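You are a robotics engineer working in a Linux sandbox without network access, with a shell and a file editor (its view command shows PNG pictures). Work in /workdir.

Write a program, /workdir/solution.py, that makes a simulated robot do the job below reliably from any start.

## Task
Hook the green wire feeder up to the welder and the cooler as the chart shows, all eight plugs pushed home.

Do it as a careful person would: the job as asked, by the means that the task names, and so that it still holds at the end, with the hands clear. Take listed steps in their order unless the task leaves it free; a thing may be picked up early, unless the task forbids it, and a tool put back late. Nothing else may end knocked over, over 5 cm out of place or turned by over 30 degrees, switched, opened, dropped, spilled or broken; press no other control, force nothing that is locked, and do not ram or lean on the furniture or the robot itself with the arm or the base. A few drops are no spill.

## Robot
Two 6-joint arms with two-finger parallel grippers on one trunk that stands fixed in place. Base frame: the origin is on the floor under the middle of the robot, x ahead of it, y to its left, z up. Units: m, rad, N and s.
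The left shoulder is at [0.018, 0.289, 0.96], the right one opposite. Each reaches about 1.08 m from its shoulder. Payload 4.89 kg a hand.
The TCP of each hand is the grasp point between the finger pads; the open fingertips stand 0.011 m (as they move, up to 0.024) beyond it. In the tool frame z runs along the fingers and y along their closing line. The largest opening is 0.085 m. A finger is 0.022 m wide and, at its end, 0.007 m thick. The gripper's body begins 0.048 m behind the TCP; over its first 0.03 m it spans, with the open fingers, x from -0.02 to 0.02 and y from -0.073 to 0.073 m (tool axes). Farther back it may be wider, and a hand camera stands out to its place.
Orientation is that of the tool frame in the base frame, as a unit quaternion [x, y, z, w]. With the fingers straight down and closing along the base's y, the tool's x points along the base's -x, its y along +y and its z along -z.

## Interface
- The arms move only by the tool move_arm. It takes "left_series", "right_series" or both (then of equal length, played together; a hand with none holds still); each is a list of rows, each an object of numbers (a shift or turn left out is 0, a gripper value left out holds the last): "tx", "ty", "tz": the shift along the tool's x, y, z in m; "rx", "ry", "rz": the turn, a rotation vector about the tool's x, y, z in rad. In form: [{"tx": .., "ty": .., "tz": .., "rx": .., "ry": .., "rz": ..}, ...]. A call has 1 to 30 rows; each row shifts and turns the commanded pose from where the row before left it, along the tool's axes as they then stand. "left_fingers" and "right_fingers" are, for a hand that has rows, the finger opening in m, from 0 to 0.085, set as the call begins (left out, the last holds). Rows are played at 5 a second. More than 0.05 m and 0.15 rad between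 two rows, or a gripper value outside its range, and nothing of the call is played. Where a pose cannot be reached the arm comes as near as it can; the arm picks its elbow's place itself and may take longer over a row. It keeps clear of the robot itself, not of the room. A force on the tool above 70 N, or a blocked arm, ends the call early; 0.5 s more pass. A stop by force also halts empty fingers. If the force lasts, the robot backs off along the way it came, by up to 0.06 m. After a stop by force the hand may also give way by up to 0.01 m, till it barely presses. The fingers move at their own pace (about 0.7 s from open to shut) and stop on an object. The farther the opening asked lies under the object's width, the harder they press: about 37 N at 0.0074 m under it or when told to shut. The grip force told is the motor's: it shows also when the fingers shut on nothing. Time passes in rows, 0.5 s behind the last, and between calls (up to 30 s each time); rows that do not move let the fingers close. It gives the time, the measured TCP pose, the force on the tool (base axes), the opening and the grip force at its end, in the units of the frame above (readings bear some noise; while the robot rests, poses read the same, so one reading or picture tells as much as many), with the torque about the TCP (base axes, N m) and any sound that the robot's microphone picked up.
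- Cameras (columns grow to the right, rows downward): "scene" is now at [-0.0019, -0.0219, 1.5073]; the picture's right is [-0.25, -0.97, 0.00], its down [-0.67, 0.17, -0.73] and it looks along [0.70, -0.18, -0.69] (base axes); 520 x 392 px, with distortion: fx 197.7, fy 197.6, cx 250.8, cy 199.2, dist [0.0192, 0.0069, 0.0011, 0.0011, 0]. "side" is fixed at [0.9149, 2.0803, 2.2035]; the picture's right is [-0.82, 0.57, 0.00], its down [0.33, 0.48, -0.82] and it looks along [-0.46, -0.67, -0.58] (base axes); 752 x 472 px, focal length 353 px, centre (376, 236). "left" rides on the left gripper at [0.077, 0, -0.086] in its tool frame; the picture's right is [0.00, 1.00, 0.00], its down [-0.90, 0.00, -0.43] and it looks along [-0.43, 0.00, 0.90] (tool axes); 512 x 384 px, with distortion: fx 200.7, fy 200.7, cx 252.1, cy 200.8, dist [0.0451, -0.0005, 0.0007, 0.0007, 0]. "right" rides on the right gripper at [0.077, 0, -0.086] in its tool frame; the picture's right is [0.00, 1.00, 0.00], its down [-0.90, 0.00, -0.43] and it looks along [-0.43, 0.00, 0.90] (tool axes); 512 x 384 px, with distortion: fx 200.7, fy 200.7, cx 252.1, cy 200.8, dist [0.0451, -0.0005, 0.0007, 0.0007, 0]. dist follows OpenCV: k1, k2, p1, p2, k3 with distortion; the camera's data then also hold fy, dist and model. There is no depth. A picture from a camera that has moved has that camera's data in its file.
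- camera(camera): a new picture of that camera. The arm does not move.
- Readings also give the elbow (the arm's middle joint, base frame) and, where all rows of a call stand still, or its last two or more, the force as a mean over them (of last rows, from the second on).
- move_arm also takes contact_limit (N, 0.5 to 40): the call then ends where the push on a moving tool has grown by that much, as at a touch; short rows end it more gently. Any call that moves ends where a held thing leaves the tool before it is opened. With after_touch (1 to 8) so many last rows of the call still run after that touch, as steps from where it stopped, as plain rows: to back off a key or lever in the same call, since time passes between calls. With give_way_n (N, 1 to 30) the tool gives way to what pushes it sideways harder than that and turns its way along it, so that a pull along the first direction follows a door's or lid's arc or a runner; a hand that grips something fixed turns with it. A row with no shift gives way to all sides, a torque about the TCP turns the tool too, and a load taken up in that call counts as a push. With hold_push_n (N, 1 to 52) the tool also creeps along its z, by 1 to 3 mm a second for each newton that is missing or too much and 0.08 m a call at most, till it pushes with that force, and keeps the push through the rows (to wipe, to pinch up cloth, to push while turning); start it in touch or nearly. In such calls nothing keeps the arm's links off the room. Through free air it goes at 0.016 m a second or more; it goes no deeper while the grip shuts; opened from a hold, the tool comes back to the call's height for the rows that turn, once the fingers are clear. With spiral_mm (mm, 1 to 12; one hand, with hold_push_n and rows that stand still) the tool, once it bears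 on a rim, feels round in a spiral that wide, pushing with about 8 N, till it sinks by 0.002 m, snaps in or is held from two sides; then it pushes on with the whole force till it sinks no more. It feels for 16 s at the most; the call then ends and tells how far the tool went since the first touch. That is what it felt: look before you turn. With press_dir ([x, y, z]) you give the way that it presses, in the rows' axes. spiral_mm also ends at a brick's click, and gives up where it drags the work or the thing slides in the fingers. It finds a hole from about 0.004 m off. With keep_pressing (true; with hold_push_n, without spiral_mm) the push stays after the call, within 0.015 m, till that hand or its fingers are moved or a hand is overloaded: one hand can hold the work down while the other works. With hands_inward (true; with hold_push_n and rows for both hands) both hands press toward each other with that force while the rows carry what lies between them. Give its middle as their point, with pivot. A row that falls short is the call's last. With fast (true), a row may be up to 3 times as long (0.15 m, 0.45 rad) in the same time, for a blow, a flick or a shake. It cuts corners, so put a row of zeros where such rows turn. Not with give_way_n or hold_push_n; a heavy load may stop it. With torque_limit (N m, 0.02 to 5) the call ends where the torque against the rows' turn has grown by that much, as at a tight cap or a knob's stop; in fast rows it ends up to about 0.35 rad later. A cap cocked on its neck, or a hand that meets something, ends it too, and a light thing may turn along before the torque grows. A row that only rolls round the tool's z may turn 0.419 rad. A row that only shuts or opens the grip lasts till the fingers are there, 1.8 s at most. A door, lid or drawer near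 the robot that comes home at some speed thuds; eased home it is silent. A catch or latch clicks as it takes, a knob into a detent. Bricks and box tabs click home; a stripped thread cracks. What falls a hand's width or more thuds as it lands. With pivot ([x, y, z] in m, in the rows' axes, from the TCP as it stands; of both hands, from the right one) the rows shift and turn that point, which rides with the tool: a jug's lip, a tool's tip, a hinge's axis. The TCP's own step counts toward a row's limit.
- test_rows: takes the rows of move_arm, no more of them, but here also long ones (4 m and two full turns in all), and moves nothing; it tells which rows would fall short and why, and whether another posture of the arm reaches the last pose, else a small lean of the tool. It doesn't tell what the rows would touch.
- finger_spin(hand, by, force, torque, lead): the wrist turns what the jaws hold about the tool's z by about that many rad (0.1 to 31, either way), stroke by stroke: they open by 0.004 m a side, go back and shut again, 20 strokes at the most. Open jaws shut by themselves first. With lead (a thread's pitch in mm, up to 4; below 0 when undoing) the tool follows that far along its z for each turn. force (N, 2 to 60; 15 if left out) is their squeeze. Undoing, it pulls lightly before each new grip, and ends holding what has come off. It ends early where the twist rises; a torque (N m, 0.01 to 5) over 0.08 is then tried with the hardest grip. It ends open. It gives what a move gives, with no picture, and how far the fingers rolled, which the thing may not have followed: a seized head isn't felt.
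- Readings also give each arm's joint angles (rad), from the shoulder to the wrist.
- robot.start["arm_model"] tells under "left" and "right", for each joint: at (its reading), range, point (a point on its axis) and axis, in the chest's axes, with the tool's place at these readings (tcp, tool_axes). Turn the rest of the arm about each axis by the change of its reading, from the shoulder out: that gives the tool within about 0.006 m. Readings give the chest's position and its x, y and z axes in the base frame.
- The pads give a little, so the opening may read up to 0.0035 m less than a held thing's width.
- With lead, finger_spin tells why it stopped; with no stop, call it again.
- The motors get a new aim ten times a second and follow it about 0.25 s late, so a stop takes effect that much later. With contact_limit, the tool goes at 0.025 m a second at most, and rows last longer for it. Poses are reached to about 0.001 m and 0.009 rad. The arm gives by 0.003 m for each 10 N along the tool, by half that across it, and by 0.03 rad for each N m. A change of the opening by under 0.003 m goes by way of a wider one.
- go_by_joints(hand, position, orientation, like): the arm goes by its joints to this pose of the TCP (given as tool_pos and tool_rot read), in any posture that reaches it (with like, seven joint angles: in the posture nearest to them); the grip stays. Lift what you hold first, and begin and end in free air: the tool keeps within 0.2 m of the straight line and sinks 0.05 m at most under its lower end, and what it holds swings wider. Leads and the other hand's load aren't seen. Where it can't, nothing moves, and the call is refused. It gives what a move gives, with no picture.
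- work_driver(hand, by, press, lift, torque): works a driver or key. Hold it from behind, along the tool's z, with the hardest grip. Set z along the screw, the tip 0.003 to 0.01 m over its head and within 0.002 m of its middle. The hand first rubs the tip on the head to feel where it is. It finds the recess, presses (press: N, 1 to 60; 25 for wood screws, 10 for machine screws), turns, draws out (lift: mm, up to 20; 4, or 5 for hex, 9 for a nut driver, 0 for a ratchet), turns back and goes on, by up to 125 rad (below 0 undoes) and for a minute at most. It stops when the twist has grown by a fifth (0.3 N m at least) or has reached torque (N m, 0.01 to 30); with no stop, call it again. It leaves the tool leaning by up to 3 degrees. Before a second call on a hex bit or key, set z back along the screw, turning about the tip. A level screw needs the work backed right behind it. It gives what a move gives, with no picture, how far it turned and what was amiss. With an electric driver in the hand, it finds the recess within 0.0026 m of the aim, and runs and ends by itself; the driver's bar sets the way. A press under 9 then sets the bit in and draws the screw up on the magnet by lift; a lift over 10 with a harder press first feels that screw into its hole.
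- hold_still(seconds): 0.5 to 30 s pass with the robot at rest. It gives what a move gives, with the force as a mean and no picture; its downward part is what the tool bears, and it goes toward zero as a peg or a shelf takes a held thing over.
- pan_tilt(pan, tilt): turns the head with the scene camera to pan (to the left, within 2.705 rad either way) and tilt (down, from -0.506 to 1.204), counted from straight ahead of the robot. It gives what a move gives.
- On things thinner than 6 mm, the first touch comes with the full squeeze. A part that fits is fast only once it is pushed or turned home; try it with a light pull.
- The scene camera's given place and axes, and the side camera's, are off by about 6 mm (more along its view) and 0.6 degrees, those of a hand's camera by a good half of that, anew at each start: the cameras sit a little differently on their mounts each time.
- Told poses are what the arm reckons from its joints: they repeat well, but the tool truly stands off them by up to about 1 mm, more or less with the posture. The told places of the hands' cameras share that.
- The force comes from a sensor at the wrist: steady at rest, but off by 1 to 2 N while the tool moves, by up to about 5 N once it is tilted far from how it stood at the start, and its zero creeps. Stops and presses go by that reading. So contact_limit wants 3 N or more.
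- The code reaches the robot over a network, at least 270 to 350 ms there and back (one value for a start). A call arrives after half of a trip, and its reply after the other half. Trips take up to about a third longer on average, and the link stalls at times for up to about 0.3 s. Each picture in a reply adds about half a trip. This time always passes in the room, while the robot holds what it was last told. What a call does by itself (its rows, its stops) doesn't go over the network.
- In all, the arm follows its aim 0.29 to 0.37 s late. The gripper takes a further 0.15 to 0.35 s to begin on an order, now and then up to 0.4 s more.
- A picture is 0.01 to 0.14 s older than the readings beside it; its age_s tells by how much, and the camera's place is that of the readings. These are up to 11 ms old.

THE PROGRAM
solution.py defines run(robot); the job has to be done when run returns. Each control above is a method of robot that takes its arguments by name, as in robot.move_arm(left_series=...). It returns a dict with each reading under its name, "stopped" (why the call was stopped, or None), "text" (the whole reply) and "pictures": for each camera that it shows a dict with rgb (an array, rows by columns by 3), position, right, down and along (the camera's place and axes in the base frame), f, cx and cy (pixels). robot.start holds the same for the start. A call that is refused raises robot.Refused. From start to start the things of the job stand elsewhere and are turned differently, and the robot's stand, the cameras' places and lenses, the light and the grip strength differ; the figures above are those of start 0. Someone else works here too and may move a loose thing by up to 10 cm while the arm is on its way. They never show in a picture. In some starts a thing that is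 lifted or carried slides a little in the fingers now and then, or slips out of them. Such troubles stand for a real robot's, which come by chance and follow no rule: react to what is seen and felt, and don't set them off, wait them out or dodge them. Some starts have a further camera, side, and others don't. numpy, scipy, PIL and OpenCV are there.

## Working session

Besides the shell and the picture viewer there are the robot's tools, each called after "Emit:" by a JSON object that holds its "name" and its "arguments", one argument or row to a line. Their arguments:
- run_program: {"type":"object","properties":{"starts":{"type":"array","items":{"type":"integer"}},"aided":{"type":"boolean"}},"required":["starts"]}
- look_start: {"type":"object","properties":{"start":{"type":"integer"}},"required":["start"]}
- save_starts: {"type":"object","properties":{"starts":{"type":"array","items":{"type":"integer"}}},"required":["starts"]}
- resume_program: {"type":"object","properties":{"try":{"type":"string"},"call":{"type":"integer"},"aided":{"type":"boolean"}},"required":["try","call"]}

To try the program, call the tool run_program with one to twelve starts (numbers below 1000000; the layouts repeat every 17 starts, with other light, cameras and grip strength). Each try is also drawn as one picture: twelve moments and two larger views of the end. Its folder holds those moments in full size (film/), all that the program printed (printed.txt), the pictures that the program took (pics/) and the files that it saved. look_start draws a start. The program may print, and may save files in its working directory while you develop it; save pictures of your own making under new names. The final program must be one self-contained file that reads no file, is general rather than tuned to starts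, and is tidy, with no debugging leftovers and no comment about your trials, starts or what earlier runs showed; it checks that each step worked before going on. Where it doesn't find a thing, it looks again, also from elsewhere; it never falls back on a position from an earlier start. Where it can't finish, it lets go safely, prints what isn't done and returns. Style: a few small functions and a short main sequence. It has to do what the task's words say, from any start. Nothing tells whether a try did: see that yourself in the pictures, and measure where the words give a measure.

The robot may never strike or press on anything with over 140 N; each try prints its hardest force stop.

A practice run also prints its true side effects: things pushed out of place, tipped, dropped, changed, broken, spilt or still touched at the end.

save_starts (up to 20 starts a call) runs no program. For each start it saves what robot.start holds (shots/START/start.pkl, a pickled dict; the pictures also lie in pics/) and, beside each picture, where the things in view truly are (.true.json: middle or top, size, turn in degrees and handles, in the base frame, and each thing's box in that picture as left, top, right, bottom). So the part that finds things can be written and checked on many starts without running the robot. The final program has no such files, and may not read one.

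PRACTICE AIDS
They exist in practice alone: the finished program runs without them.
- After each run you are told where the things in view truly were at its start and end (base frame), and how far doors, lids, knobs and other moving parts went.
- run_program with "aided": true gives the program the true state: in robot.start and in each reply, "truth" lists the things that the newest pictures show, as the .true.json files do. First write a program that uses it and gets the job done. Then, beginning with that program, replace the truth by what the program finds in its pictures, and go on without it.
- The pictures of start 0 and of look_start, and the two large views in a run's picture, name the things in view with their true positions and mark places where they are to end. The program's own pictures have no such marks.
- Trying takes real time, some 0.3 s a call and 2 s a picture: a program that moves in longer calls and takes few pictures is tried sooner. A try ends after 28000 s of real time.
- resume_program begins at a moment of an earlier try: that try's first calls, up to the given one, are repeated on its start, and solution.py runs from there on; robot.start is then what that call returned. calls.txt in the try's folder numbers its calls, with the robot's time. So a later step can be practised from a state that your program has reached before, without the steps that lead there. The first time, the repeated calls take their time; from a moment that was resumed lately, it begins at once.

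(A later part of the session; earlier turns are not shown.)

Emit:
{"name": "resume_program", "arguments": {
  "try": "013_start32",
  "call": 165,
  "aided": true
}}

```text
start 32: the program ran to its end; ended at 406 s after 10 calls; force stops 0; side effects: hk black lead a is still touched; picture: runs/016_start32/film.png
truly, at the start (base frame, m): black power lead middle [0.714, -0.336, 0.75]; black plug middle [0.8, -0.272, 0.752], turned -88.0 degrees; black plug middle [0.804, -0.394, 0.753], turned -88.0 degrees; yellow control lead middle [0.682, -0.234, 0.744]; yellow plug middle [0.794, -0.093, 0.749], turned -84.0 degrees; yellow plug middle [0.82, -0.351, 0.749], turned -85.0 degrees; blue hose middle [0.729, 0.077, 0.745]; blue plug middle [0.812, 0.144, 0.748], turned -85.0 degrees; blue plug middle [0.822, 0.024, 0.748], turned -85.0 degrees; red hose middle [0.684, 0.091, 0.745]; red plug middle [0.821, 0.204, 0.748], turned -95.0 degrees; red plug middle [0.799, -0.045, 0.748], turned -95.0 degrees
truly, at the end (base frame, m): black power lead middle [0.799, -0.265, 0.802]; black plug middle [0.868, -0.207, 0.804], turned -89.0 degrees; black plug middle [0.909, -0.305, 0.803], turned -89.0 degrees; yellow control lead middle [0.676, -0.233, 0.744]; yellow plug middle [0.78, -0.087, 0.749], turned -85.0 degrees; yellow plug middle [0.82, -0.351, 0.749], turned -85.0 degrees; blue hose middle [0.787, 0.043, 0.796]; blue plug middle [0.882, 0.101, 0.801], turned -81.0 degrees; blue plug middle [0.871, -0.005, 0.802], turned -87.0 degrees; red hose middle [0.741, 0.036, 0.784]; red plug middle [0.868, 0.165, 0.801], turned -79.0 degrees; red plug middle [0.872, -0.07, 0.801], turned -89.0 degrees; green wire feeder middle [1.057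, -0.105, 0.841], turned -90.0 degrees; red inverter welder middle [1.065, -0.373, 0.851], turned -91.0 degrees; grey water cooler middle [1.035, 0.166, 0.835], turned -78.0 degrees
```

```bash
cd /workdir && grep -v ' pic ' runs/014*/log.txt | cut -c1-170
```

```text
grep: runs/014*/log.txt: No such file or directory
```

```bash
cd /workdir; grep -v ' pic ' runs/016_start32/log.txt | tail -30; wc -l src/*.py; cat build.py
```

```text
plug [0.866, -0.207, 0.806] pitch 7 yaw 3.0
 dz 0 [-7.2 -0.1  1.3] [-20.6   0.4   3. ] [ 0.03  0.04 -0.01] False plug [0.866, -0.207, 0.806] pitch 8 yaw 3.0
 dz -2 [-7.2  0.   0.9] [-21.6   0.3   5.8] [ 0.03 -0.02 -0.02] False plug [0.866, -0.207, 0.806] pitch 7 yaw 3.0
 dz -2 [-6.7  0.2  0.1] [-21.2   0.2   7.9] [ 0.04 -0.12  0.  ] False plug [0.866, -0.207, 0.805] pitch 6 yaw 2.0
 dz -2 [-5.2  0.3 -1.6] [-19.4   0.8   8.2] [-0.04 -0.09 -0.03] False plug [0.868, -0.207, 0.804] pitch 3 yaw 1.0
   40 src/dev.py
  423 src/p1.py
   72 src/p2.py
  438 src/p3.py
  973 total
import sys,re
dev=len(sys.argv)<2 or sys.argv[1]!='final'
s=''.join(open(f'src/{n}.py').read() for n in ('p1','p2','p3'))
if dev: s+=open('src/dev.py').read()
else: s=''.join(l for l in s.splitlines(True) if not l.rstrip().endswith('#D'))
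open('solution.py','w').write(s)
compile(s,'solution.py','exec');print(len(s.splitlines()),'lines')
```

```bash
cd /workdir; cat src/p1.py
```

```text
"""Hook the wire feeder up to the cooler and the welder.

The chart asks for four leads: RETURN to RETURN (red hose), FLOW to FLOW (blue hose),
CONTROL to CONTROL (yellow lead) and POWER to the welder's + (black lead).
Lengths are in m, angles in rad, forces in N, places in the base frame.
"""
import re
from collections import Counter, namedtuple
from dataclasses import dataclass, replace
from functools import lru_cache
from itertools import product

import cv2
import numpy as np
from scipy.ndimage import gaussian_filter1d, map_coordinates
from scipy.optimize import least_squares
from scipy.spatial.transform import Rotation

UP = np.array([0.0, 0.0, 1.0])

# ---------------------------------------------------------------- the shape of things

# The hand camera's place and axes (right, down, along) in the tool frame.
CAMERA_AT = np.array([0.077, 0.0, -0.086])
CAMERA_AXES = np.array([[0, 1, 0], [-0.9026, 0, -0.4305], [-0.4305, 0, 0.9026]])
# Edges of one half of the open gripper (palm, knuckle, pad) in the tool frame.
GRIPPER_EDGES = np.array([
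    [[0.01020, 0.00240, -0.05090], [0.01010, 0.00760, -0.04940]],
    [[0.01010, 0.00910, -0.04930], [0.01010, 0.01510, -0.04940]],
    [[0.00830, 0.01730, -0.05140], [0.00800, 0.01990, -0.05250]],
    [[0.01630, 0.02470, -0.05560], [0.01640, 0.03210, -0.04700]],
    [[-0.01060, 0.04270, -0.02510], [-0.01060, 0.04270, 0.00410]],
    [[-0.00490, 0.04270, 0.01000], [0.00520, 0.04270, 0.01000]],
    [[0.01100, 0.04420, 0.00370], [0.01120, 0.04420, -0.02480]]])

# A plug is measured from its shoulder, which meets the panel when it is home.
# Each lead runs from the feeder to a machine; the short inner loop of a pair comes first.
Lead = namedtuple("Lead", "machine radius pin loop")
LEADS = {"blue": Lead("cooler", 0.0085, 0.015, 0.11), "red": Lead("cooler", 0.0085, 0.015, 0.19),
         "black": Lead("welder", 0.0123, 0.016, 0.11), "yellow": Lead("welder", 0.0095, 0.011, 0.19)}
PAIRS = (("blue", "red"), ("black", "yellow"))
COLLAR, MIDDLE, BODY, BOOT = 0.010, 0.028, 0.044, 0.061

# Each machine's sockets from left to right, their spacing and its half width.
Machine = namedtuple("Machine", "rings spacing half_width")
MACHINES = {"cooler": Machine(("red", "blue"), 0.066, 0.08),
            "feeder": Machine(("blue", "red", "yellow", "black"), 0.068, 0.145),
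            "welder": Machine(("black", "yellow", "black"), 0.066, 0.105)}
RING_RADIUS, SOCKET_HEIGHT = 0.0186, 0.062
BENCH_GREY = np.array([145.0, 134.0, 122.0])


def unit(v):
    return v / np.linalg.norm(v, axis=-1, keepdims=True)


def heading(yaw, pitch=0.0):
    return np.array([np.cos(yaw) * np.cos(pitch), np.sin(yaw) * np.cos(pitch), np.sin(pitch)])


def grid(*axes):
    return np.stack(np.meshgrid(*axes, indexing="ij"), -1)


# ---------------------------------------------------------------- pictures

class View:
    """A hand camera's picture, with its pose corrected by the error of its mount."""

    def __init__(self, picture, error=np.zeros(6), fingers_open=True):
        told = np.array([picture["right"], picture["down"], picture["along"]])
        self.position = np.array(picture["position"]) + error[:3] @ told
        self.axes = Rotation.from_rotvec(error[3:]).as_matrix() @ told
        self.picture, self.fingers_open = picture, fingers_open
        self.maps = {}

    def project(self, points):
        p = self.picture
        local = (points - self.position) @ self.axes.T
        depth = np.maximum(local[..., 2], 1e-3)
        x, y = local[..., 0] / depth, local[..., 1] / depth
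        k1, k2, p1, p2, _ = p["dist"]
        r2 = np.minimum(x * x + y * y, 9.0)
        gain = 1 + r2 * (k1 + r2 * k2)
        return np.stack([p["f"] * (x * gain + 2 * p1 * x * y + p2 * (r2 + 2 * x * x)) + p["cx"],
                         p["fy"] * (y * gain + p1 * (r2 + 2 * y * y) + 2 * p2 * x * y) + p["cy"]], -1)

    def map(self, name):
        """How much each pixel looks like the named colour, from 0 to 1."""
        if not self.maps:
            self.maps = colour_maps(self.picture["rgb"])
        return self.maps[name]

    def at_pixels(self, name, pixels):
        """Values of a map at pixels; NaN outside the picture and where the gripper may be."""
        image = self.map(name)
        values = map_coordinates(image, [pixels[..., 1], pixels[..., 0]], order=1, cval=np.nan)
        if name != "shade":
            u, v = (pixels[..., 0] - self.picture["cx"]), pixels[..., 1] - self.picture["cy"]
            between = (abs(u) < 58) & (v < 140) & self.fingers_open
            tips = 25 if self.fingers_open else 17
            values[(v > tips + np.maximum(0.45 * (abs(u) - 130), 0)) & ~between] = np.nan
        return values

    def at(self, name, points):
        return self.at_pixels(name, self.project(points))


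def colour_maps(rgb):
    """Maps of the colours that matter, after the grey of the bench has been brought to BENCH_GREY."""
    pixels = rgb[::3, ::3].reshape(-1, 3).astype(np.float32) + 1
    plain = pixels[np.ptp(pixels, axis=1) < 0.36 * pixels.max(1)]
    level = np.median(plain[plain[:, 1] >= plain[:, 1].mean(), 1])
    rgb = (rgb * BENCH_GREY / (level * np.median(plain / plain[:, 1:2], 0))).astype(np.float32)
    r, g, b = np.moveaxis(rgb, -1, 0)
    top, low, bench = rgb.max(-1), rgb.min(-1), BENCH_GREY.max()

    def ramp(value, zero, one):
        return np.clip((value - zero) / (one - zero), 0, 1)

    warm = (np.minimum(r, 1.25 * g) - b) / (top + 15)
    grey = ramp((top - low) / (top + 15), 0.35, 0.2)
    return {"red": ramp((r - 1.3 * np.maximum(g, b)) / (top + 15), 0.0, 0.42),
            "blue": ramp((b - r) / (top + 15), 0.12, 0.52) * ramp(b - g, 0, 10),
            "yellow": ramp(warm, 0.2, 0.62),
            "brass": ramp(warm, 0.15, 0.38),
            "black": ramp(top / bench, 0.55, 0.36) * grey,
            "panel": ramp(top / bench, 0.65, 0.33) * grey,
            "bright": top / 100,
            "dark": -2 * top / bench,
            "shade": (r + g + b) / -250}


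def seen_mean(values):
    """Mean over the first axis of what was in sight; 0 where nothing was."""
    values = np.asarray(values)
    return np.nansum(values, 0) / np.maximum(np.isfinite(values).sum(0), 1)


def line_samples(view, lines):
    """Pixels and outward normals of an outline, given as polylines with the inside on their right."""
    pixels = view.project(lines)
    along = unit(pixels[:, 1:] - pixels[:, :-1]).reshape(-1, 2)
    middles = (pixels[:, 1:] + pixels[:, :-1]).reshape(-1, 2) / 2
    return middles, np.c_[along[:, 1], -along[:, 0]]


def nearest_edges(view, name, pixels, normals, reach):
    """The sharpest fall of a map along each normal within reach: its pixel, a weight and if it was in sight."""
    steps = np.arange(-reach - 1, reach + 1.01, 0.25)
    profile = view.at_pixels(name, pixels[:, None] + steps[:, None] * normals[:, None])
    fall = -4 * gaussian_filter1d(np.nan_to_num(profile), 2.5, axis=1, order=1)
    rows, best = np.arange(len(fall)), fall[:, 4:-4].argmax(1) + 4
    before, peak, after = (fall[rows, best + k] for k in (-1, 0, 1))
    bend = np.minimum(before - 2 * peak + after, -1e-9)
    offset = steps[best] + 0.25 * np.clip(0.5 * (before - after) / bend, -1, 1)
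    seen = np.isfinite(profile).all(1)
    return pixels + offset[:, None] * normals, np.clip(peak / 0.1 - 0.3, 0, 1) * seen, seen


def fit_outline(views, name, outline, guess, spread, reaches):
    """Fit outline(view, parameters) to the edges of a map; gives the parameters and the share that fits."""
    def samples(view, parameters):
        return line_samples(*outline(view, parameters))

    def misses(parameters, edges):
        return np.concatenate([((samples(view, parameters)[0] - found) * normals).sum(1)
                               for view, (normals, found, *_) in zip(views, edges)])

    guess = best = np.array(guess, float)
    for reach in reaches:
        edges = []
        for view in views:
            pixels, normals = samples(view, best)
            edges.append((normals, *nearest_edges(view, name, pixels, normals, reach)))
        weights, seen = (np.concatenate([edge[k] for edge in edges]) for k in (2, 3))

        def cost(parameters):
            miss = misses(parameters, edges) / (0.25 * reach)
            return np.r_[2 * weights * np.sign(miss) * np.sqrt(np.log1p(miss ** 2)), (parameters - guess) / spread]

        best = least_squares(cost, best, x_scale=spread, max_nfev=30).x
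    return best, np.sum((abs(misses(best, edges)) < 1) & (weights > 0.3)) / max(seen.sum(), 0.6 * len(seen))


def mount_error(pictures):
    """How the hand camera sits off its told place, from the outline of the open gripper; None if unclear.

    The brightest of each pixel over several pictures leaves the dark gripper on a light ground.
    """
    mount = dict(pictures[0], position=CAMERA_AT, **dict(zip(("right", "down", "along"), CAMERA_AXES)),
                 rgb=np.max([picture["rgb"] for picture in pictures], 0))
    view = View(mount)
    ends = np.concatenate([GRIPPER_EDGES, GRIPPER_EDGES[:, ::-1] * [1, -1, 1]])
    lines = np.linspace(ends[:, 0], ends[:, 1], 9, axis=1)
    shifts = grid(*[np.arange(-0.012, 0.0121, 0.001)] * 3).reshape(-1, 3)
    pixels = view.project(lines[:, 1::2].reshape(-1, 3) - (shifts @ CAMERA_AXES)[:, None])
    normals = line_samples(view, lines)[1][1::2]
    fall = view.at_pixels("shade", pixels - 2 * normals) - view.at_pixels("shade", pixels + 2 * normals)
    shift = shifts[np.clip(np.nan_to_num(fall), 0, 0.5).sum(1).argmax()]
    error, share = fit_outline([view], "shade", lambda _, e: (View(mount, e), lines), np.r_[shift, 0, 0, 0],
                               np.array([0.004] * 6), (3, 2, 1.5, 1))
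    return error if share > 0.6 else None


# ---------------------------------------------------------------- machines

@dataclass
class Panel:
    """A machine's front: the middle of its row of sockets and the way that plugs go in."""
    name: str
    middle: np.ndarray
    yaw: float

    @property
    def inward(self):
        return heading(self.yaw)

    @property
    def leftward(self):
        return heading(self.yaw + np.pi / 2)

    @property
    def sockets(self):
        machine = MACHINES[self.name]
        places = np.arange(len(machine.rings))[::-1] - (len(machine.rings) - 1) / 2
        return self.middle + machine.spacing * places[:, None] * self.leftward

    def socket(self, colour):
        """The socket for a lead; of the welder's two power sockets the left one, +."""
        return self.sockets[MACHINES[self.name].rings.index(colour)]


def circle(radius, count, leftward=np.array([0.0, 1.0, 0.0])):
    angles = np.linspace(0, 2 * np.pi, count + 1)[:, None]
    return radius * (np.cos(angles) * leftward + np.sin(angles) * UP)


def ring_scores(views, colour, places):
    """How much a socket of this colour seems to stand at each place."""
    def around(view, name, radius):
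        return view.at(name, places[..., None, :] + circle(radius, 8)[:-1]).mean(-1)

    name, on, off = ("brass", 0.007, 0.016) if colour == "black" else (colour, 0.016, 0.005)
    return seen_mean([around(view, name, on) - around(view, name, off)
                      - 1.5 * np.maximum(0.7 - around(view, "panel", 0.025), 0) for view in views])


def fit_panel(views, panel):
    """The panel's pose, refined on the rims of its sockets; None if they are not there."""
    def outline(view, pose):
        moved = Panel(panel.name, pose[:3], pose[3])
        return view, moved.sockets[:, None] + circle(RING_RADIUS, 20, moved.leftward)

    near = sorted(views, key=lambda view: abs(view.position[1] - panel.middle[1]))[:3]
    pose, share = fit_outline(near, "bright", outline, [*panel.middle, panel.yaw],
                              np.array([0.02, 0.02, 0.02, 0.2]), (4, 3, 2, 1.5))
    log("  fit", panel, share) #D
    return Panel(panel.name, pose[:3], pose[3]) if share > 0.4 else None


def find_panels(views):
    """Search the space in front of the robot for each machine's row of coloured sockets."""
    step = 0.004
    places = grid(np.arange(0.78, 1.04, step), np.arange(-0.75, 0.4, step), np.arange(0.77, 0.84, 0.01))
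    scores = {colour: ring_scores(views, colour, places) for colour in LEADS}
    panels = {}
    for name, machine in MACHINES.items():
        found = []
        for yaw in np.arange(-0.48, 0.5, 0.06):
            shifts = np.rint(Panel(name, np.zeros(3), yaw).sockets[:, :2] / step).astype(int)
            rings = [np.roll(scores[colour], -shift, (0, 1)) for colour, shift in zip(machine.rings, shifts)]
            score = np.min(rings, 0) + np.mean(rings, 0)
            found.append((score.max(), yaw, places.reshape(-1, 3)[score.argmax()]))
        score, yaw, middle = max(found, key=lambda f: f[0])
        panel = fit_panel(views, Panel(name, middle, yaw)) if score > 0.5 else None
        if panel:
            panels[name] = panel
    return panels


def socket_offset(view, seat):
    """How far to the side of a seat its socket shows above the held plug; None if no socket is there."""
    side = heading(seat.yaw + np.pi / 2)
    shifts = grid(np.arange(-0.008, 0.0081, 0.00025), np.arange(-0.005, 0.0051, 0.0005)).reshape(-1, 2)
    radii = np.arange(0.002, 0.021, 0.0005)[:, None]
    angles = np.arcsin(np.minimum(0.008 / radii, 1)) * np.linspace(-1, 1, 11)
    arcs = np.stack([radii * np.sin(angles), radii * np.cos(angles)], -1)
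    shades = view.at("shade", seat.shoulder + (shifts[:, None, None] + arcs) @ [side, UP])
    unround = np.nan_to_num(shades.var(-1).mean(-1) / (shades.var((-1, -2)) + 1e-9), nan=1.0)
    log(f"  aim {shifts[unround.argmin()] * 1e3} {unround.min():.2f}") #D
    return shifts[unround.argmin(), 0] * side if unround.min() < 0.25 else None


def depth_in(panel, points, margin=0.0):
    """How far points lie behind a machine's front; -1 for those beside the machine."""
    offset = points - panel.middle
    beside = abs(offset @ panel.leftward) > MACHINES[panel.name].half_width + margin
    return np.where(beside, -1.0, offset @ panel.inward)


# ---------------------------------------------------------------- plugs

@dataclass
class Plug:
    colour: str
    shoulder: np.ndarray
    yaw: float
    pitch: float = 0.0

    @property
    def axis(self):
        return heading(self.yaw, self.pitch)

    @property
    def middle(self):
        return self.behind(MIDDLE)

    def behind(self, distance):
        return self.shoulder - distance * self.axis

    def surface(self):
        """Points on the plug's body and boot."""
        back = np.arange(0.0, BOOT + 0.02, 0.003)[:, None, None]
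        radius = np.where(back < BODY + 0.005, LEADS[self.colour].radius, 0.005)
        return (self.behind(back) + radius * circle(1.0, 8, heading(self.yaw + np.pi / 2))[1:]).reshape(-1, 3)


def plug_outline(view, plug):
    """A plug's two flanks, their tapers and the front end of its colour, as the view sees them."""
    radius, axis = LEADS[plug.colour].radius, plug.axis
    sight = view.position - plug.middle
    side = unit(np.cross(axis, sight))
    facing = np.cross(side, axis)
    back = np.r_[0.049, 0.047, np.linspace(BODY, COLLAR + 0.002, 5)][:, None]
    flank, width = plug.shoulder - back * axis, radius * np.r_[0.77, 0.87, [1] * 5][:, None]
    if plug.colour == "black":
        front, rim = plug.shoulder, radius - 0.001
        facing = -facing if sight @ axis > 0 else facing
    else:
        front, rim = plug.shoulder - COLLAR * axis, radius
    angles = np.linspace(0.6, np.pi - 0.6, 7)[:, None]
    arc = front + rim * (np.sin(angles) * facing - np.cos(angles) * side)
    return np.array([flank - width * side, arc, (flank + width * side)[::-1]])


def fit_plug(views, plug):
    """The plug's pose, refined on its outline, and the share of the outline that fits."""
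    def moved(pose):
        return Plug(plug.colour, pose[:3] + MIDDLE * heading(*pose[3:]), *pose[3:])

    name = "dark" if plug.colour == "black" else plug.colour
    pose, share = fit_outline(views, name, lambda view, pose: (view, plug_outline(view, moved(pose))),
                              [*plug.middle, plug.yaw, plug.pitch], np.array([0.008, 0.008, 0.004, 0.2, 0.08]),
                              (4, 3, 2, 1.5))
    return moved(pose), share


@lru_cache
def plug_kernels(colour, step, turns):
    """For each heading, a filter that answers to a plug's shape seen from above and one for its cable."""
    offsets, radius = grid(*[np.arange(-25, 26) * step] * 2), LEADS[colour].radius
    end = MIDDLE if colour == "black" else MIDDLE - COLLAR

    def strip(yaw, back, front, inner, outer):
        along, across = offsets @ heading(yaw)[:2], abs(offsets @ heading(yaw + np.pi / 2)[:2])
        inside = np.minimum(np.minimum(along - back, front - along), np.minimum(across - inner, outer - across))
        kernel = np.clip(inside / step + 0.5, 0, 1)
        return (kernel / kernel.sum()).astype(np.float32)

    return [(strip(yaw, -0.016, end - 0.001, 0.5 * radius, radius)
             - 0.6 * strip(yaw, -0.016, end, radius + 0.004, radius + 0.009)
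             - 0.6 * strip(yaw, end + 0.003, end + 0.012, 0.4 * radius, radius + 0.001)
             - 0.4 * strip(yaw, -0.036, -0.026, 0.8 * radius, radius + 0.003),
             strip(yaw, -0.05, -0.024, -1, 0.003)) for yaw in np.arange(turns) * 2 * np.pi / turns]


def plug_candidates(views, colour, height, panels, margin):
    """Places and headings, best first, where the bench seen from above shows a plug-shaped patch."""
    step, turns = 0.002, 36
    middle = np.mean([view.position[1] for view in views])
    places = grid(np.arange(0.52, 1.0, step), np.arange(middle - 0.33, middle + 0.33, step), [height])[:, :, 0]
    on_bench = np.all([depth_in(panel, places, 0.02) < -margin for panel in panels.values()], 0)
    on_bench &= places[..., 0] < max(panel.middle[0] for panel in panels.values())
    image = (seen_mean([view.at(colour, places) for view in views]) * on_bench).astype(np.float32)
    scores = [cv2.filter2D(image, -1, shape) - 0.6 * np.maximum(0.6 - cv2.filter2D(image, -1, cable), 0)
              for shape, cable in plug_kernels(colour, step, turns)]
    score, yaws = np.max(scores, 0), np.argmax(scores, 0) * 2 * np.pi / turns
    for _ in range(4):
        best = np.unravel_index(score.argmax(), score.shape)
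        if score[best] > 0.45:
            yaw = (yaws[best] + np.pi) % (2 * np.pi) - np.pi
            yield Plug(colour, places[best] + MIDDLE * heading(yaw), yaw), score[best]
        score[np.linalg.norm(places - places[best], axis=-1) < 0.04] = 0


def find_plugs(views, colour, bench, panels, count):
    """Up to count loose plugs of a lead, on the bench or hanging just above it, from left to right."""
    plugs = []
    for lift in (0.0, 0.015, 0.03) if count else ():
        margin = 0.004 + lift * (colour == "black")
        for guess, score in plug_candidates(views, colour, bench + LEADS[colour].radius + lift, panels, margin):
            if len(plugs) < count and all(np.linalg.norm(guess.middle - p.middle) > 0.05 for p in plugs):
                plug, share = fit_plug(views, guess)
                if share > 0.3: log(f"   cand lift {lift} score {score:.2f} share {share:.2f}", plug) #D
                pin = seen_mean([view.at("brass", plug.behind(np.array([[-0.008], [-0.011]]))) for view in views])
                if share > 0.5 and (colour != "black" or share > 0.64 and pin.max() > 0.2):
                    plugs.append(plug)
    return sorted(plugs, key=lambda plug: -plug.middle[1])


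def lies_under(view, plugs, upper):
    """Whether another lead lies across the one with these two plugs: it then cuts its colour in two."""
    own = view.map(plugs[0].colour) > 0.4
    other = cv2.dilate(np.uint8(view.map(upper) > 0.4), np.ones((3, 3))) > 0
    pixels = view.project(np.array([plug.behind(BODY) for plug in plugs]))

    def joined(mask):
        first, last = map_coordinates(cv2.connectedComponents(np.uint8(mask))[1], pixels.T[::-1], order=0)
        return first == last != 0

    log("  joined", joined(own | other), joined(own & ~other)) #D
    return joined(own | other) and not joined(own & ~other)
```

```bash
cd /workdir; cat src/p2.py src/dev.py
```

```text
# ---------------------------------------------------------------- the arms

OPEN, STILL = 0.085, [{"tx": 0.0}]
PARKING = {"left": (0.45, 0.35, 1.15), "right": (0.45, -0.38, 1.15)}
STIFFNESS = 3600


def tool_rotation(yaw, tilt):
    """Fingers down and leaning forward by tilt, closing across the heading yaw."""
    return Rotation.from_euler("ZY", [yaw, np.pi - tilt])


class Arm:
    """One arm, moved to poses in the base frame."""

    def __init__(self, robot, hand):
        self.robot, self.hand, self.reply = robot, hand, robot.start
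        self.mount, self.latched = np.zeros(6), False

    def reading(self, name):
        return np.array(self.reply[f"{self.hand}_{name}"])

    @property
    def position(self):
        return self.reading("tool_pos")

    @property
    def rotation(self):
        return Rotation.from_quat(self.reading("tool_rot"))

    def play(self, rows, fingers=None, **options):
        if fingers is not None:
            options[f"{self.hand}_fingers"] = float(fingers)
        self.reply = self.robot.move_arm(**{f"{self.hand}_series": rows}, **options)
        for sound in re.findall(r"\b(snap|pop)\b", self.reply["text"]):
            self.latched = sound == "snap"
        dev_call(self, options) #D

    def rows_to(self, position, rotation, step):
        shift, turn = position - self.position, (self.rotation.inv() * rotation).as_rotvec()
        count = min(int(max(np.linalg.norm(shift) / step, np.linalg.norm(turn) / max(3 * step, 0.05))) + 1, 29)
        frames = self.rotation * Rotation.from_rotvec(np.arange(count)[:, None] * turn / count)
        return [dict(zip(("tx", "ty", "tz", "rx", "ry", "rz"), map(float, [*part, *turn / count])))
                for part in frames.inv().apply(shift / count)]

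    def move(self, position, rotation=None, step=0.04, **options):
        """Go straight to a pose; tells whether the tool got there."""
        rotation = self.rotation if rotation is None else rotation
        self.play(self.rows_to(position, rotation, step) + STILL, **options)
        return np.linalg.norm(self.position - position) < 0.004 and (self.rotation.inv() * rotation).magnitude() < 0.05

    def shift(self, offset, **options):
        return self.move(self.position + offset, **options)

    def set_fingers(self, opening):
        self.play(4 * STILL, fingers=opening)

    def view(self):
        picture = self.robot.camera(camera=self.hand)["pictures"][self.hand]
        return View(picture, self.mount, self.reading("finger_gap") > OPEN - 0.003)

    def view_from(self, place, tilt):
        rotation = tool_rotation(0.0, tilt)
        self.move(np.array(place) - rotation.apply(CAMERA_AT), rotation, fingers=OPEN)
        return self.view()

    def park(self):
        if self.position[2] < 1.0:
            self.move(self.position + [-0.08, 0.0, 0.1])
        self.move(np.array(PARKING[self.hand]), tool_rotation(0.0, 0.0))


_LOG = []
def _fmt(x):
    if isinstance(x, Plug):
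        c = x.shoulder - (BOOT - LEADS[x.colour].pin) / 2 * x.axis
        return f"{x.colour}[{c[0]:.4f} {c[1]:.4f} {c[2]:.4f} yaw {np.degrees(x.yaw):.0f} pitch {np.degrees(x.pitch):.0f}]"
    if isinstance(x, Panel):
        return f"{x.name}[{x.middle[0]:.4f} {x.middle[1]:.4f} {x.middle[2]:.4f} yaw {np.degrees(x.yaw):.1f}]"
    if isinstance(x, dict):
        return " ".join(_fmt(v) for v in x.values())
    if isinstance(x, np.ndarray):
        return np.array2string(x, precision=1 if abs(x).max() > 1.5 else 3, suppress_small=True, max_line_width=200)
    return str(x)
def log(*a):
    with open("log.txt", "a") as f:
        f.write(" ".join(_fmt(x) for x in a) + "\n")
_N = [0]
def dev_start(robot):
    import pickle
    for name in ("move_arm", "camera", "test_rows", "hold_still", "pan_tilt", "go_by_joints"):
        def wrap(f, name=name):
            def g(*a, **k):
                r = f(*a, **k); _N[0] += 1
                if name == "camera":
                    t = r.get("truth")
                    log(f"      #{_N[0]} pic {k['camera']}")
                    if t:
                        with open("truth.txt", "a") as o:
                            o.write(f"#{_N[0]} " + "; ".join(f"{x['name'].split()[0]} {x['centre']} {x['yaw']+90:.0f} {90-x['tilt']}" for x in t if "plug" in x["name"]) + "\n")
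                return r
            return g
        setattr(robot, name, wrap(getattr(robot, name)))
def dev_call(arm, options):
    r = arm.reply
    extra = [t.strip()[:70] for t in r["text"].replace("\n", "|").split("|") if "heard" in t or "short" in t or "first touch" in t]
    if r["stopped"] or extra:
        log(f"      #{_N[0]} t={r['clock']} {arm.hand}", arm.position.round(4).tolist(), "F", arm.reading("contact_force"), "gap", arm.reading("finger_gap"), (r["stopped"] or "")[:90], extra)
def dev_end():
    pass
```

```bash
cd /workdir; cat src/p3.py
```

```text
class Shop:
    """The two arms and what they have seen and done so far."""

    def __init__(self, robot):
        self.arms = {hand: Arm(robot, hand) for hand in PARKING}
        self.busy = None
        self.panels, self.loose, self.home, self.misses = {}, {}, set(), Counter()

    @property
    def bench(self):
        return np.median([panel.middle[2] for panel in self.panels.values()]) - SOCKET_HEIGHT

    @property
    def front(self):
        return min(panel.sockets[:, 0].min() for panel in self.panels.values())

    def arm_for(self, side):
        """The arm that works at this y; the other one is parked first."""
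        if self.busy is None or (side < -0.08 if self.busy.hand == "left" else side > 0.05):
            if self.busy:
                self.busy.park()
            self.busy = self.arms["left" if side > -0.02 else "right"]
        return self.busy

    def open_ends(self, colour):
        return [machine for machine in ("feeder", LEADS[colour].machine) if (colour, machine) not in self.home]

    def seat(self, colour, machine):
        """A plug as it sits when it is home."""
        panel = self.panels[machine]
        return Plug(colour, np.r_[panel.socket(colour)[:2], self.bench + SOCKET_HEIGHT], panel.yaw)

    def nearest_end(self, plug):
        return min(self.open_ends(plug.colour),
                   key=lambda machine: abs(self.seat(plug.colour, machine).middle[1] - plug.middle[1]))

    def other_plugs(self, plug):
        return [p for plugs in self.loose.values() for p in plugs if np.linalg.norm(p.middle - plug.middle) > 0.015]

    def loop(self, colour):
        """The curve along which a lead hangs when both of its plugs are home."""
        first, last = (self.seat(colour, machine) for machine in ("feeder", LEADS[colour].machine))
        far = BOOT + LEADS[colour].loop
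        knots = np.array([first.behind(BOOT), first.behind(far), last.behind(far), last.behind(BOOT)])
        t = np.linspace(0, 1, 60)[:, None]
        curve = np.hstack([(1 - t) ** 3, 3 * t * (1 - t) ** 2, 3 * t ** 2 * (1 - t), t ** 3]) @ knots
        return np.vstack([first.shoulder, curve, last.shoulder])


# ---------------------------------------------------------------- looking

def survey(shop):
    """Find how the hand cameras sit and where the machines stand; tells whether all three were found."""
    for shift in (0.0, 0.05, -0.05):
        views = []
        for sides in np.array([[0.15, -0.03], [-0.42, -0.23]]) + shift:
            arm = shop.arm_for(sides[0])
            pictures = [arm.robot.start["pictures"][arm.hand], arm.view_from([0.60, sides[0], 0.96], -0.35).picture]
            pictures += [arm.view_from([0.58 - abs(shift), side, 1.0], 0.64).picture for side in sides]
            error = mount_error(pictures)
            log(arm.hand, "mount", None if error is None else error * 1e3) #D
            arm.mount = arm.mount if error is None else error
            views += [View(picture, arm.mount) for picture in pictures[2:]]
        shop.panels.update(find_panels(views))
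        log(shop.panels) #D
        if len(shop.panels) == len(MACHINES):
            return True
    return False


def look(shop, colour):
    """Two views of the bench where a lead belongs, from other places after each miss; notes the loose plugs."""
    sides = [shop.seat(colour, end).middle[1] for end in shop.open_ends(colour)]
    side = 0.7 * sides[0] + 0.3 * sides[-1]
    arm = shop.arm_for(side)
    ahead, aside = ((0.0, 0.0), (-0.03, 0.04), (0.03, -0.04), (-0.07, -0.08), (0.0, 0.1))[shop.misses[colour] % 5]
    places = np.array([[-0.245, 0.07, 0.26], [-0.205, -0.07, 0.26]]) + [shop.front + ahead, side + aside, shop.bench]
    views = [arm.view_from(place, 0.26) for place in sorted(places, key=lambda p: abs(p[1] - arm.position[1]))]
    shop.loose = {colour: find_plugs(views, colour, shop.bench, shop.panels, len(shop.open_ends(colour)))
                  for colour in LEADS}
    return views


def upper_first(shop, inner, outer):
    """The order for a pair of leads: the inner one first, unless the outer one lies across it."""
    if len(shop.open_ends(inner)) == 2:
        look(shop, inner)
        plugs = shop.loose[inner]
        if len(plugs) == 2:
            place = (plugs[0].middle + plugs[1].middle) / 2 + [-0.13, 0.0, 0.26]
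            if lies_under(shop.busy.view_from(place, 0.0), plugs, outer):
                log("NOTE outer first") #D
                return outer, inner
    return inner, outer


def check_seats(shop, pair):
    """Look the finished ends of a pair of leads over, and reopen those where no plug shows."""
    side = shop.loop(pair[0])[:, 1].mean()
    views = [shop.arm_for(side).view_from([shop.front - 0.28, side + aside, shop.bench + 0.26], 0.64)
             for aside in (-0.06, 0.06)]
    for colour, machine in [end for end in shop.home if end[0] in pair]:
        seat = shop.seat(colour, machine)
        if colour == "black":
            covered = [view.at("panel", seat.shoulder + circle(0.007, 8)).mean() for view in views]
        else:
            covered = [view.at(colour, seat.behind(np.array([[0.02], [0.03], [0.04]]))).mean() for view in views]
        log("  check", colour, machine, np.array(covered)) #D
        if np.fmax(*covered) < 0.35:
            log("NOTE reopened", colour, machine) #D
            shop.home.remove((colour, machine))


def obstacles(shop, views, plug):
    """Points on whatever lies or hangs around a plug, and how little each of them gives way."""
    frame = Rotation.from_euler("z", plug.yaw)
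    local = grid(np.arange(-0.09, 0.03, 0.003), np.arange(-0.072, 0.073, 0.003), np.arange(0.004, 0.085, 0.003))
    points = frame.apply(local.reshape(-1, 3)) + [*plug.middle[:2], shop.bench]
    offsets = frame.inv().apply(points - plug.middle)
    itself = (abs(offsets[:, 1]) < LEADS[plug.colour].radius + 0.004) & (offsets[:, 2] < 0.035)
    taken = np.zeros(len(points), bool)
    for colour in ("blue", "red", "yellow"):
        values = np.array([view.at(colour, points) for view in views])
        taken |= (np.sum(values > 0.6, 0) >= 2) & ~np.any(values < 0.6, 0) & ~(itself & (colour == plug.colour))
    soft = [points[taken]] + [other.surface() for other in shop.other_plugs(plug) if other.colour == "black"]
    if not shop.open_ends("black"):
        soft += [shop.loop("black") + offset for offset in 0.005 * np.r_[np.eye(3), -np.eye(3)]]
    hard = [np.empty((0, 3))] + [shop.seat(*end).surface() for end in shop.home]
    return np.vstack(soft), np.vstack(hard)


# ---------------------------------------------------------------- gripping

FINGER_LENGTH, FINGER_HALF_WIDTH, WRIST = 0.024, 0.011, 0.24
WALL, RUN_UP = 0.46, 0.012


@dataclass
class Grip:
    """A way to take a plug: the tool's pose and opening, and how the plug then sits in the fingers."""
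    position: np.ndarray
    rotation: Rotation
    opening: float
    lean: float
    reach: float
    depth: float

    def pose(self, plug):
        """The tool's pose that holds the plug like this one."""
        rotation = tool_rotation(plug.yaw, self.lean + plug.pitch)
        return plug.behind(self.reach) - rotation.apply(self.depth * UP), rotation

    @property
    def bite(self):
        """The length along which the pads hold the plug's body."""
        half = FINGER_HALF_WIDTH / np.cos(self.lean)
        return min((FINGER_LENGTH - self.depth) / np.sin(self.lean), half) + min(BODY - self.reach, half)

    def backed_off(self, distance):
        return self.position - self.rotation.apply(distance * UP), self.rotation

    def section(self, rise):
        """Half thickness and half width of the gripper so far behind its fingertips."""
        finger = self.opening / 2 + np.array([0.007, 0.012, 0.022, 0.035])
        return (np.interp(rise, [0.035, 0.04, 0.095, 0.1], [FINGER_HALF_WIDTH, 0.02, 0.02, 0.04]),
                np.interp(rise, [0, 0.02, 0.04, 0.05, 0.085, 0.1, 0.11], [*finger, 0.068, 0.068, 0.04]))

    def overlap(self, points):
        """How deep points lie in the gripper's way, and whether they would end up at or between the pads."""
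        x, y, z = abs(self.rotation.inv().apply(points - self.backed_off(-FINGER_LENGTH)[0])).T
        rise = (self.backed_off(-FINGER_LENGTH)[0] - points) @ self.rotation.apply(UP)
        thickness, width = self.section(rise)
        return np.clip(np.min([thickness - x, width - y, rise], 0) + 0.002, 0, 0.004), y < self.opening / 2 + 0.008

    def corners(self):
        rise = np.array([0, 0.04, 0.05, 0.085, 0.095, 0.11, 0.14, 0.17, 0.2])
        thickness, width = self.section(rise)
        shape = [(1, 0), (1, 1), (1, -1)]
        rounded = np.where(rise > 0.1, 0.71, 1.0)
        local = [np.c_[-thickness * rounded ** abs(y), y * width * rounded, FINGER_LENGTH - rise] for _, y in shape]
        return self.position + self.rotation.apply(np.vstack(local))


def make_grip(plug, bench, tilt=0.42, along=0.0, twist=0.0, left=0.01, right=0.01):
    """The grip at a tilt, so far ahead of the plug's middle, with this room on either side of it."""
    rotation, lean = tool_rotation(plug.yaw + twist, tilt), tilt - plug.pitch
    point = plug.middle + along * plug.axis
    lowest = FINGER_LENGTH * np.cos(tilt) + FINGER_HALF_WIDTH * abs(np.sin(tilt)) + 0.002
    depth = max((bench + lowest - point[2]) / np.cos(tilt), 0.013)
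    return Grip(point + rotation.apply([0, (left - right) / 2, -depth]), rotation,
                2 * LEADS[plug.colour].radius + left + right, lean, MIDDLE - along, depth)


def clearance(shop, grip):
    return -max(depth_in(panel, grip.corners(), 0.01).max() for panel in shop.panels.values())


def grip_risk(shop, grip, goal, soft, hard):
    """How much a grip would run into leads, plugs that are home, the wall or, here or at the goal, a machine."""
    depth, pinched = grip.overlap(soft)
    position, rotation = grip.pose(goal)
    return (25 * np.sum(depth * np.where(pinched, 1.0, 0.1)) + 100 * grip.overlap(hard)[0].sum()
            + 200 * max(0, shop.panels["feeder"].middle[1] - WALL - grip.backed_off(WRIST)[0][1])
            + 1000 * max(0, 0.005 - clearance(shop, grip))
            + 300 * max(0, -0.005 - clearance(shop, replace(grip, position=position, rotation=rotation))))


def best_grip(shop, views, plug, goal):
    """Of the grips near the plain one, that with the least risk; None if each would meet a machine."""
    soft, hard = obstacles(shop, views, plug)
    choices = []
    for lean, along, twist, left, right in product((0.42, 0.34, 0.52, 0.62, 0.72), (0.0, 0.006, -0.008, -0.014),
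                                                   (0.0, 0.22, -0.22), *[(0.01, 0.004)] * 2):
        grip = make_grip(plug, shop.bench, lean + plug.pitch, along, twist, left, right)
        if (not twist or left + right > 0.01) and grip.bite > 0.007 and clearance(shop, grip) > -0.005:
            fuss = (3 * abs(lean - 0.42) + 3 * abs(twist) + 50 * (abs(along) + 0.02 - left - right)
                    + 200 * max(0, 0.013 - grip.bite))
            choices.append((grip_risk(shop, grip, goal, soft, hard) + fuss, grip))
            choices[-1] += ((lean, along, twist, left, right), fuss) #D
    if choices: c = min(choices, key=lambda choice: choice[0]); log(f"  grip {c[2]} risk {c[0] - c[3]:.1f} soft {len(soft)}") #D
    else: log("NOTE nogrip") #D
    return min(choices, key=lambda choice: choice[0])[1] if choices else None


def settled(plug, bench):
    """The plug lying flat on the bench if it nearly does, and in no case sunk into it."""
    height = bench + LEADS[plug.colour].radius
    if plug.middle[2] < height + 0.004 and abs(plug.pitch) < (0.09 if plug.colour == "black" else 0.2):
        return Plug(plug.colour, np.r_[plug.shoulder[:2], height], plug.yaw)
    return replace(plug, shoulder=plug.shoulder + max(height - plug.shoulder[2], 0) * UP)


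def holds(arm, colour):
    return abs(arm.reading("finger_gap") + 0.0003 - 2 * LEADS[colour].radius) < 0.003


def let_go(arm, opening):
    arm.set_fingers(opening)
    arm.shift(arm.rotation.apply(-0.03 * UP) + (0.865 - min(arm.position[2], 0.84)) * UP, step=0.02)


def pick(shop, arm, views, plug, goal):
    """Look at a plug from close by and take it; gives the grip and the plug as it lay, or None."""
    grip = best_grip(shop, views, settled(plug, shop.bench), goal)
    if not (grip and arm.move(*grip.backed_off(0.09), fingers=grip.opening)):
        return None
    views = views + [arm.view()]
    plug = settled(fit_plug(views, plug)[0], shop.bench)
    grip = best_grip(shop, views, plug, goal) if fit_plug(views[-1:], plug)[1] > 0.35 else None
    log(f"  refit 1.00 {fit_plug(views[-1:], plug)[1]:.2f}", plug) #D
    if not grip:
        return None
    arm.move(*grip.backed_off(0.07), fingers=grip.opening)
    arm.move(grip.position, grip.rotation, step=0.005, contact_limit=7)
    short = (grip.position - arm.position) @ grip.rotation.apply(UP)
    log(f"  short {short * 1e3:.1f} depth {grip.depth * 1e3:.1f}") #D
    if short < 0.003 or grip.depth + short < FINGER_LENGTH:
        arm.set_fingers(0.0)
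        log("  gap", arm.reading("finger_gap")) #D
        if holds(arm, plug.colour):
            return replace(grip, depth=grip.depth + short), plug
        arm.set_fingers(grip.opening)
    arm.move(*grip.backed_off(0.09), step=0.02)
    return None


def carry(arm, grip, plug, goal, height):
    """Lift the plug to a height, take it over its goal and tell whether it is still in the fingers."""
    start = np.r_[plug.shoulder[:2] - 0.025 * heading(plug.yaw)[:2], height]
    for shoulder, yaw in ((start, plug.yaw), (np.r_[goal.shoulder[:2], height], goal.yaw)):
        if not (arm.move(*grip.pose(Plug(plug.colour, shoulder, yaw)), step=0.015) and holds(arm, plug.colour)):
            return False
    return True


def lay_down(arm, grip, goal):
    if holds(arm, goal.colour):
        position, rotation = grip.pose(goal)
        arm.move(np.r_[position[:2], max(arm.position[2], position[2])], rotation, step=0.015)
        arm.move(position + 0.001 * UP, rotation, step=0.005, contact_limit=6)
    let_go(arm, grip.opening)


# ---------------------------------------------------------------- the job

def push(arm, position, inward):
    """Push the held plug toward its seat, harder if it has gone in; tells whether it was heard to snap."""
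    arm.latched = False
    for force, start in ((28, position), (40, None)):
        goal = (arm.position if start is None else start) + (0.004 + force / STIFFNESS) * inward
        arm.move(goal, step=0.0012, contact_limit=force)
        log("  press", force, arm.latched, (arm.position - position) * 1e3, arm.reading("contact_force")) #D
        arm.shift(inward * (arm.reading("contact_force") @ inward) / STIFFNESS)
        if arm.latched or (position - arm.position) @ inward > 0.008:
            break
    return arm.latched


def holds_fast(arm, inward):
    """Try the plug with a light pull."""
    seat = arm.position
    arm.shift(-0.002 * inward)
    gave = (seat - arm.position) @ inward
    log(f"  pull {arm.reading('contact_force') @ inward:.1f} gave {gave * 1e3:.1f}") #D
    arm.shift(0.002 * inward)
    return arm.latched and gave < 0.0014


def push_home(arm, grip, seat):
    """From above its socket, aim the held plug and bring it home; tells whether it is."""
    inward = seat.axis
    position, rotation = grip.pose(seat)
    run_up = (LEADS[seat.colour].pin + RUN_UP) * inward
    in_front = arm.move(position - run_up - 0.006 * UP, rotation, step=0.008)
    offset = socket_offset(arm.view(), seat) if in_front else None
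    if offset is None:
        return False
    for rise in (0.0005, 0.0035, -0.003):
        aim = position + offset + rise * UP
        arm.move(aim - run_up + 0.004 * inward, rotation, step=0.004)
        if push(arm, aim, inward) and holds_fast(arm, inward):
            return True
        arm.shift(inward * ((aim - run_up - arm.position) @ inward), step=0.003)
        if not holds(arm, seat.colour):
            break
    return False


def plug_in(shop, views, plug, machine):
    """Take a plug and put it in its socket, or else back on the bench; tells whether it is home."""
    seat = shop.seat(plug.colour, machine)
    arm = shop.arm_for((plug.middle[1] + seat.middle[1]) / 2)
    taken = pick(shop, arm, views, plug, seat)
    if taken:
        grip, plug = taken
        before = replace(seat, shoulder=seat.behind(LEADS[plug.colour].pin + RUN_UP))
        if carry(arm, grip, plug, before, seat.shoulder[2] + 0.025) and push_home(arm, grip, seat):
            shop.home.add((plug.colour, machine))
            let_go(arm, grip.opening + 0.008)
            return True
        lay_down(arm, grip, plug)
    return False


def under_loop(shop, colour, plug):
    """How far a plug's grip lies inside the loop of a lead (negative: outside)."""
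    outline = (1000 * shop.loop(colour)[:, :2]).astype(np.float32)
    return cv2.pointPolygonTest(outline, tuple(1000 * plug.behind(MIDDLE + 0.015)[:2]), True) / 1000


def in_the_way(shop, colour, covered):
    """Another lead's plug that would end up under this lead's loop, or that has hindered a grip."""
    own = shop.loose[colour]
    for plug in (plug for other, plugs in shop.loose.items() if other not in (colour, covered) for plug in plugs):
        crowds = shop.misses[colour] % 2 and any(np.linalg.norm(plug.middle - p.middle) < 0.05 for p in own)
        if crowds or len(own) == 2 and under_loop(shop, colour, plug) > -0.036:
            return plug
    return None


def move_aside(shop, views, plug):
    """Lay a plug on the nearest free place in front of its own socket; tells whether it was moved."""
    machine = shop.nearest_end(plug)
    seat = shop.seat(plug.colour, machine)
    outward = shop.panels[machine].leftward * np.sign(seat.middle[1] - shop.loop(plug.colour)[:, 1].mean())
    places = [settled(replace(seat, shoulder=seat.behind(back) + out * outward - SOCKET_HEIGHT * UP), shop.bench)
              for back in np.arange(0.05, 0.18, 0.02) for out in (0.0, 0.025, 0.05)]
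    free = [place for place in places
            if all(np.linalg.norm(place.middle - p.middle) > 0.045 for p in shop.other_plugs(plug))]
    goal = min(free, key=lambda place: np.linalg.norm(place.middle - plug.middle), default=plug)
    log("  in the way", plug, "goal", goal) #D
    if np.linalg.norm(goal.middle - plug.middle) < 0.015:
        return False
    arm = shop.arm_for((plug.middle[1] + goal.middle[1]) / 2)
    taken = pick(shop, arm, views, plug, goal)
    if taken:
        carry(arm, *taken, goal, shop.bench + 0.045)
        lay_down(arm, taken[0], goal)
    return True


def next_end(shop, colour, partner):
    """The plug to take next and its machine. Of two, the feeder's, unless that one is awkward or has failed."""
    plugs = shop.loose[colour]
    if len(plugs) == 1:
        return plugs[0], shop.nearest_end(plugs[0])
    ends = sorted(shop.open_ends(colour), key=lambda machine: -shop.seat(colour, machine).middle[1])
    choices = sorted(zip(plugs, ends), key=lambda choice: choice[1] != "feeder")
    if (colour, partner) in PAIRS and not shop.open_ends(partner):
        choices.sort(key=lambda choice: -min(under_loop(shop, partner, choice[0]), 0.04))
    elif (colour, partner) in PAIRS and len(shop.loose[partner]) == 2:
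        left, right = (plug.middle[1] for plug in shop.loose[partner])
        choices.sort(key=lambda choice: right < choice[0].middle[1] < left)
    return choices[shop.misses[colour] // 2 % 2]


def connect(shop, colour, partner):
    """Work on a lead until both of its plugs are home, or put it off after a few misses."""
    covered = partner if (partner, colour) in PAIRS else None
    limit, moves = shop.misses[colour] + 3, 0
    while shop.open_ends(colour) and shop.misses[colour] < limit:
        log("JOB", colour, shop.open_ends(colour), shop.misses[colour], shop.busy.reply["clock"]) #D
        views = look(shop, colour)
        other = in_the_way(shop, colour, covered)
        if other and moves < 3 and move_aside(shop, views, other):
            moves += 1
        elif not (shop.loose[colour] and plug_in(shop, views, *next_end(shop, colour, partner))):
            shop.misses[colour] += 1


def hook_up(shop):
    """Go over the leads in rounds. At first the later lead of a pair waits, as it would cover the other's plugs."""
    for patient in (True, True, False, False):
        for pair in PAIRS:
            first, second = upper_first(shop, *pair)
            connect(shop, first, second)
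            if not (patient and shop.open_ends(first)):
                connect(shop, second, first)
        for pair in PAIRS[::-1]:
            check_seats(shop, pair)
        if not any(map(shop.open_ends, LEADS)):
            return


def run(robot):
    dev_start(robot) #D
    shop = Shop(robot)
    try:
        if survey(shop):
            hook_up(shop)
    except robot.Refused as refusal:
        print("A move was refused:", refusal)
        let_go(shop.busy, 0.04)
    shop.busy.park()
    undone = [f"{colour} plug at the {machine}" for colour in LEADS for machine in shop.open_ends(colour)]
    print("Not done: " + ", ".join(undone) if undone else "All eight plugs are home.")
```

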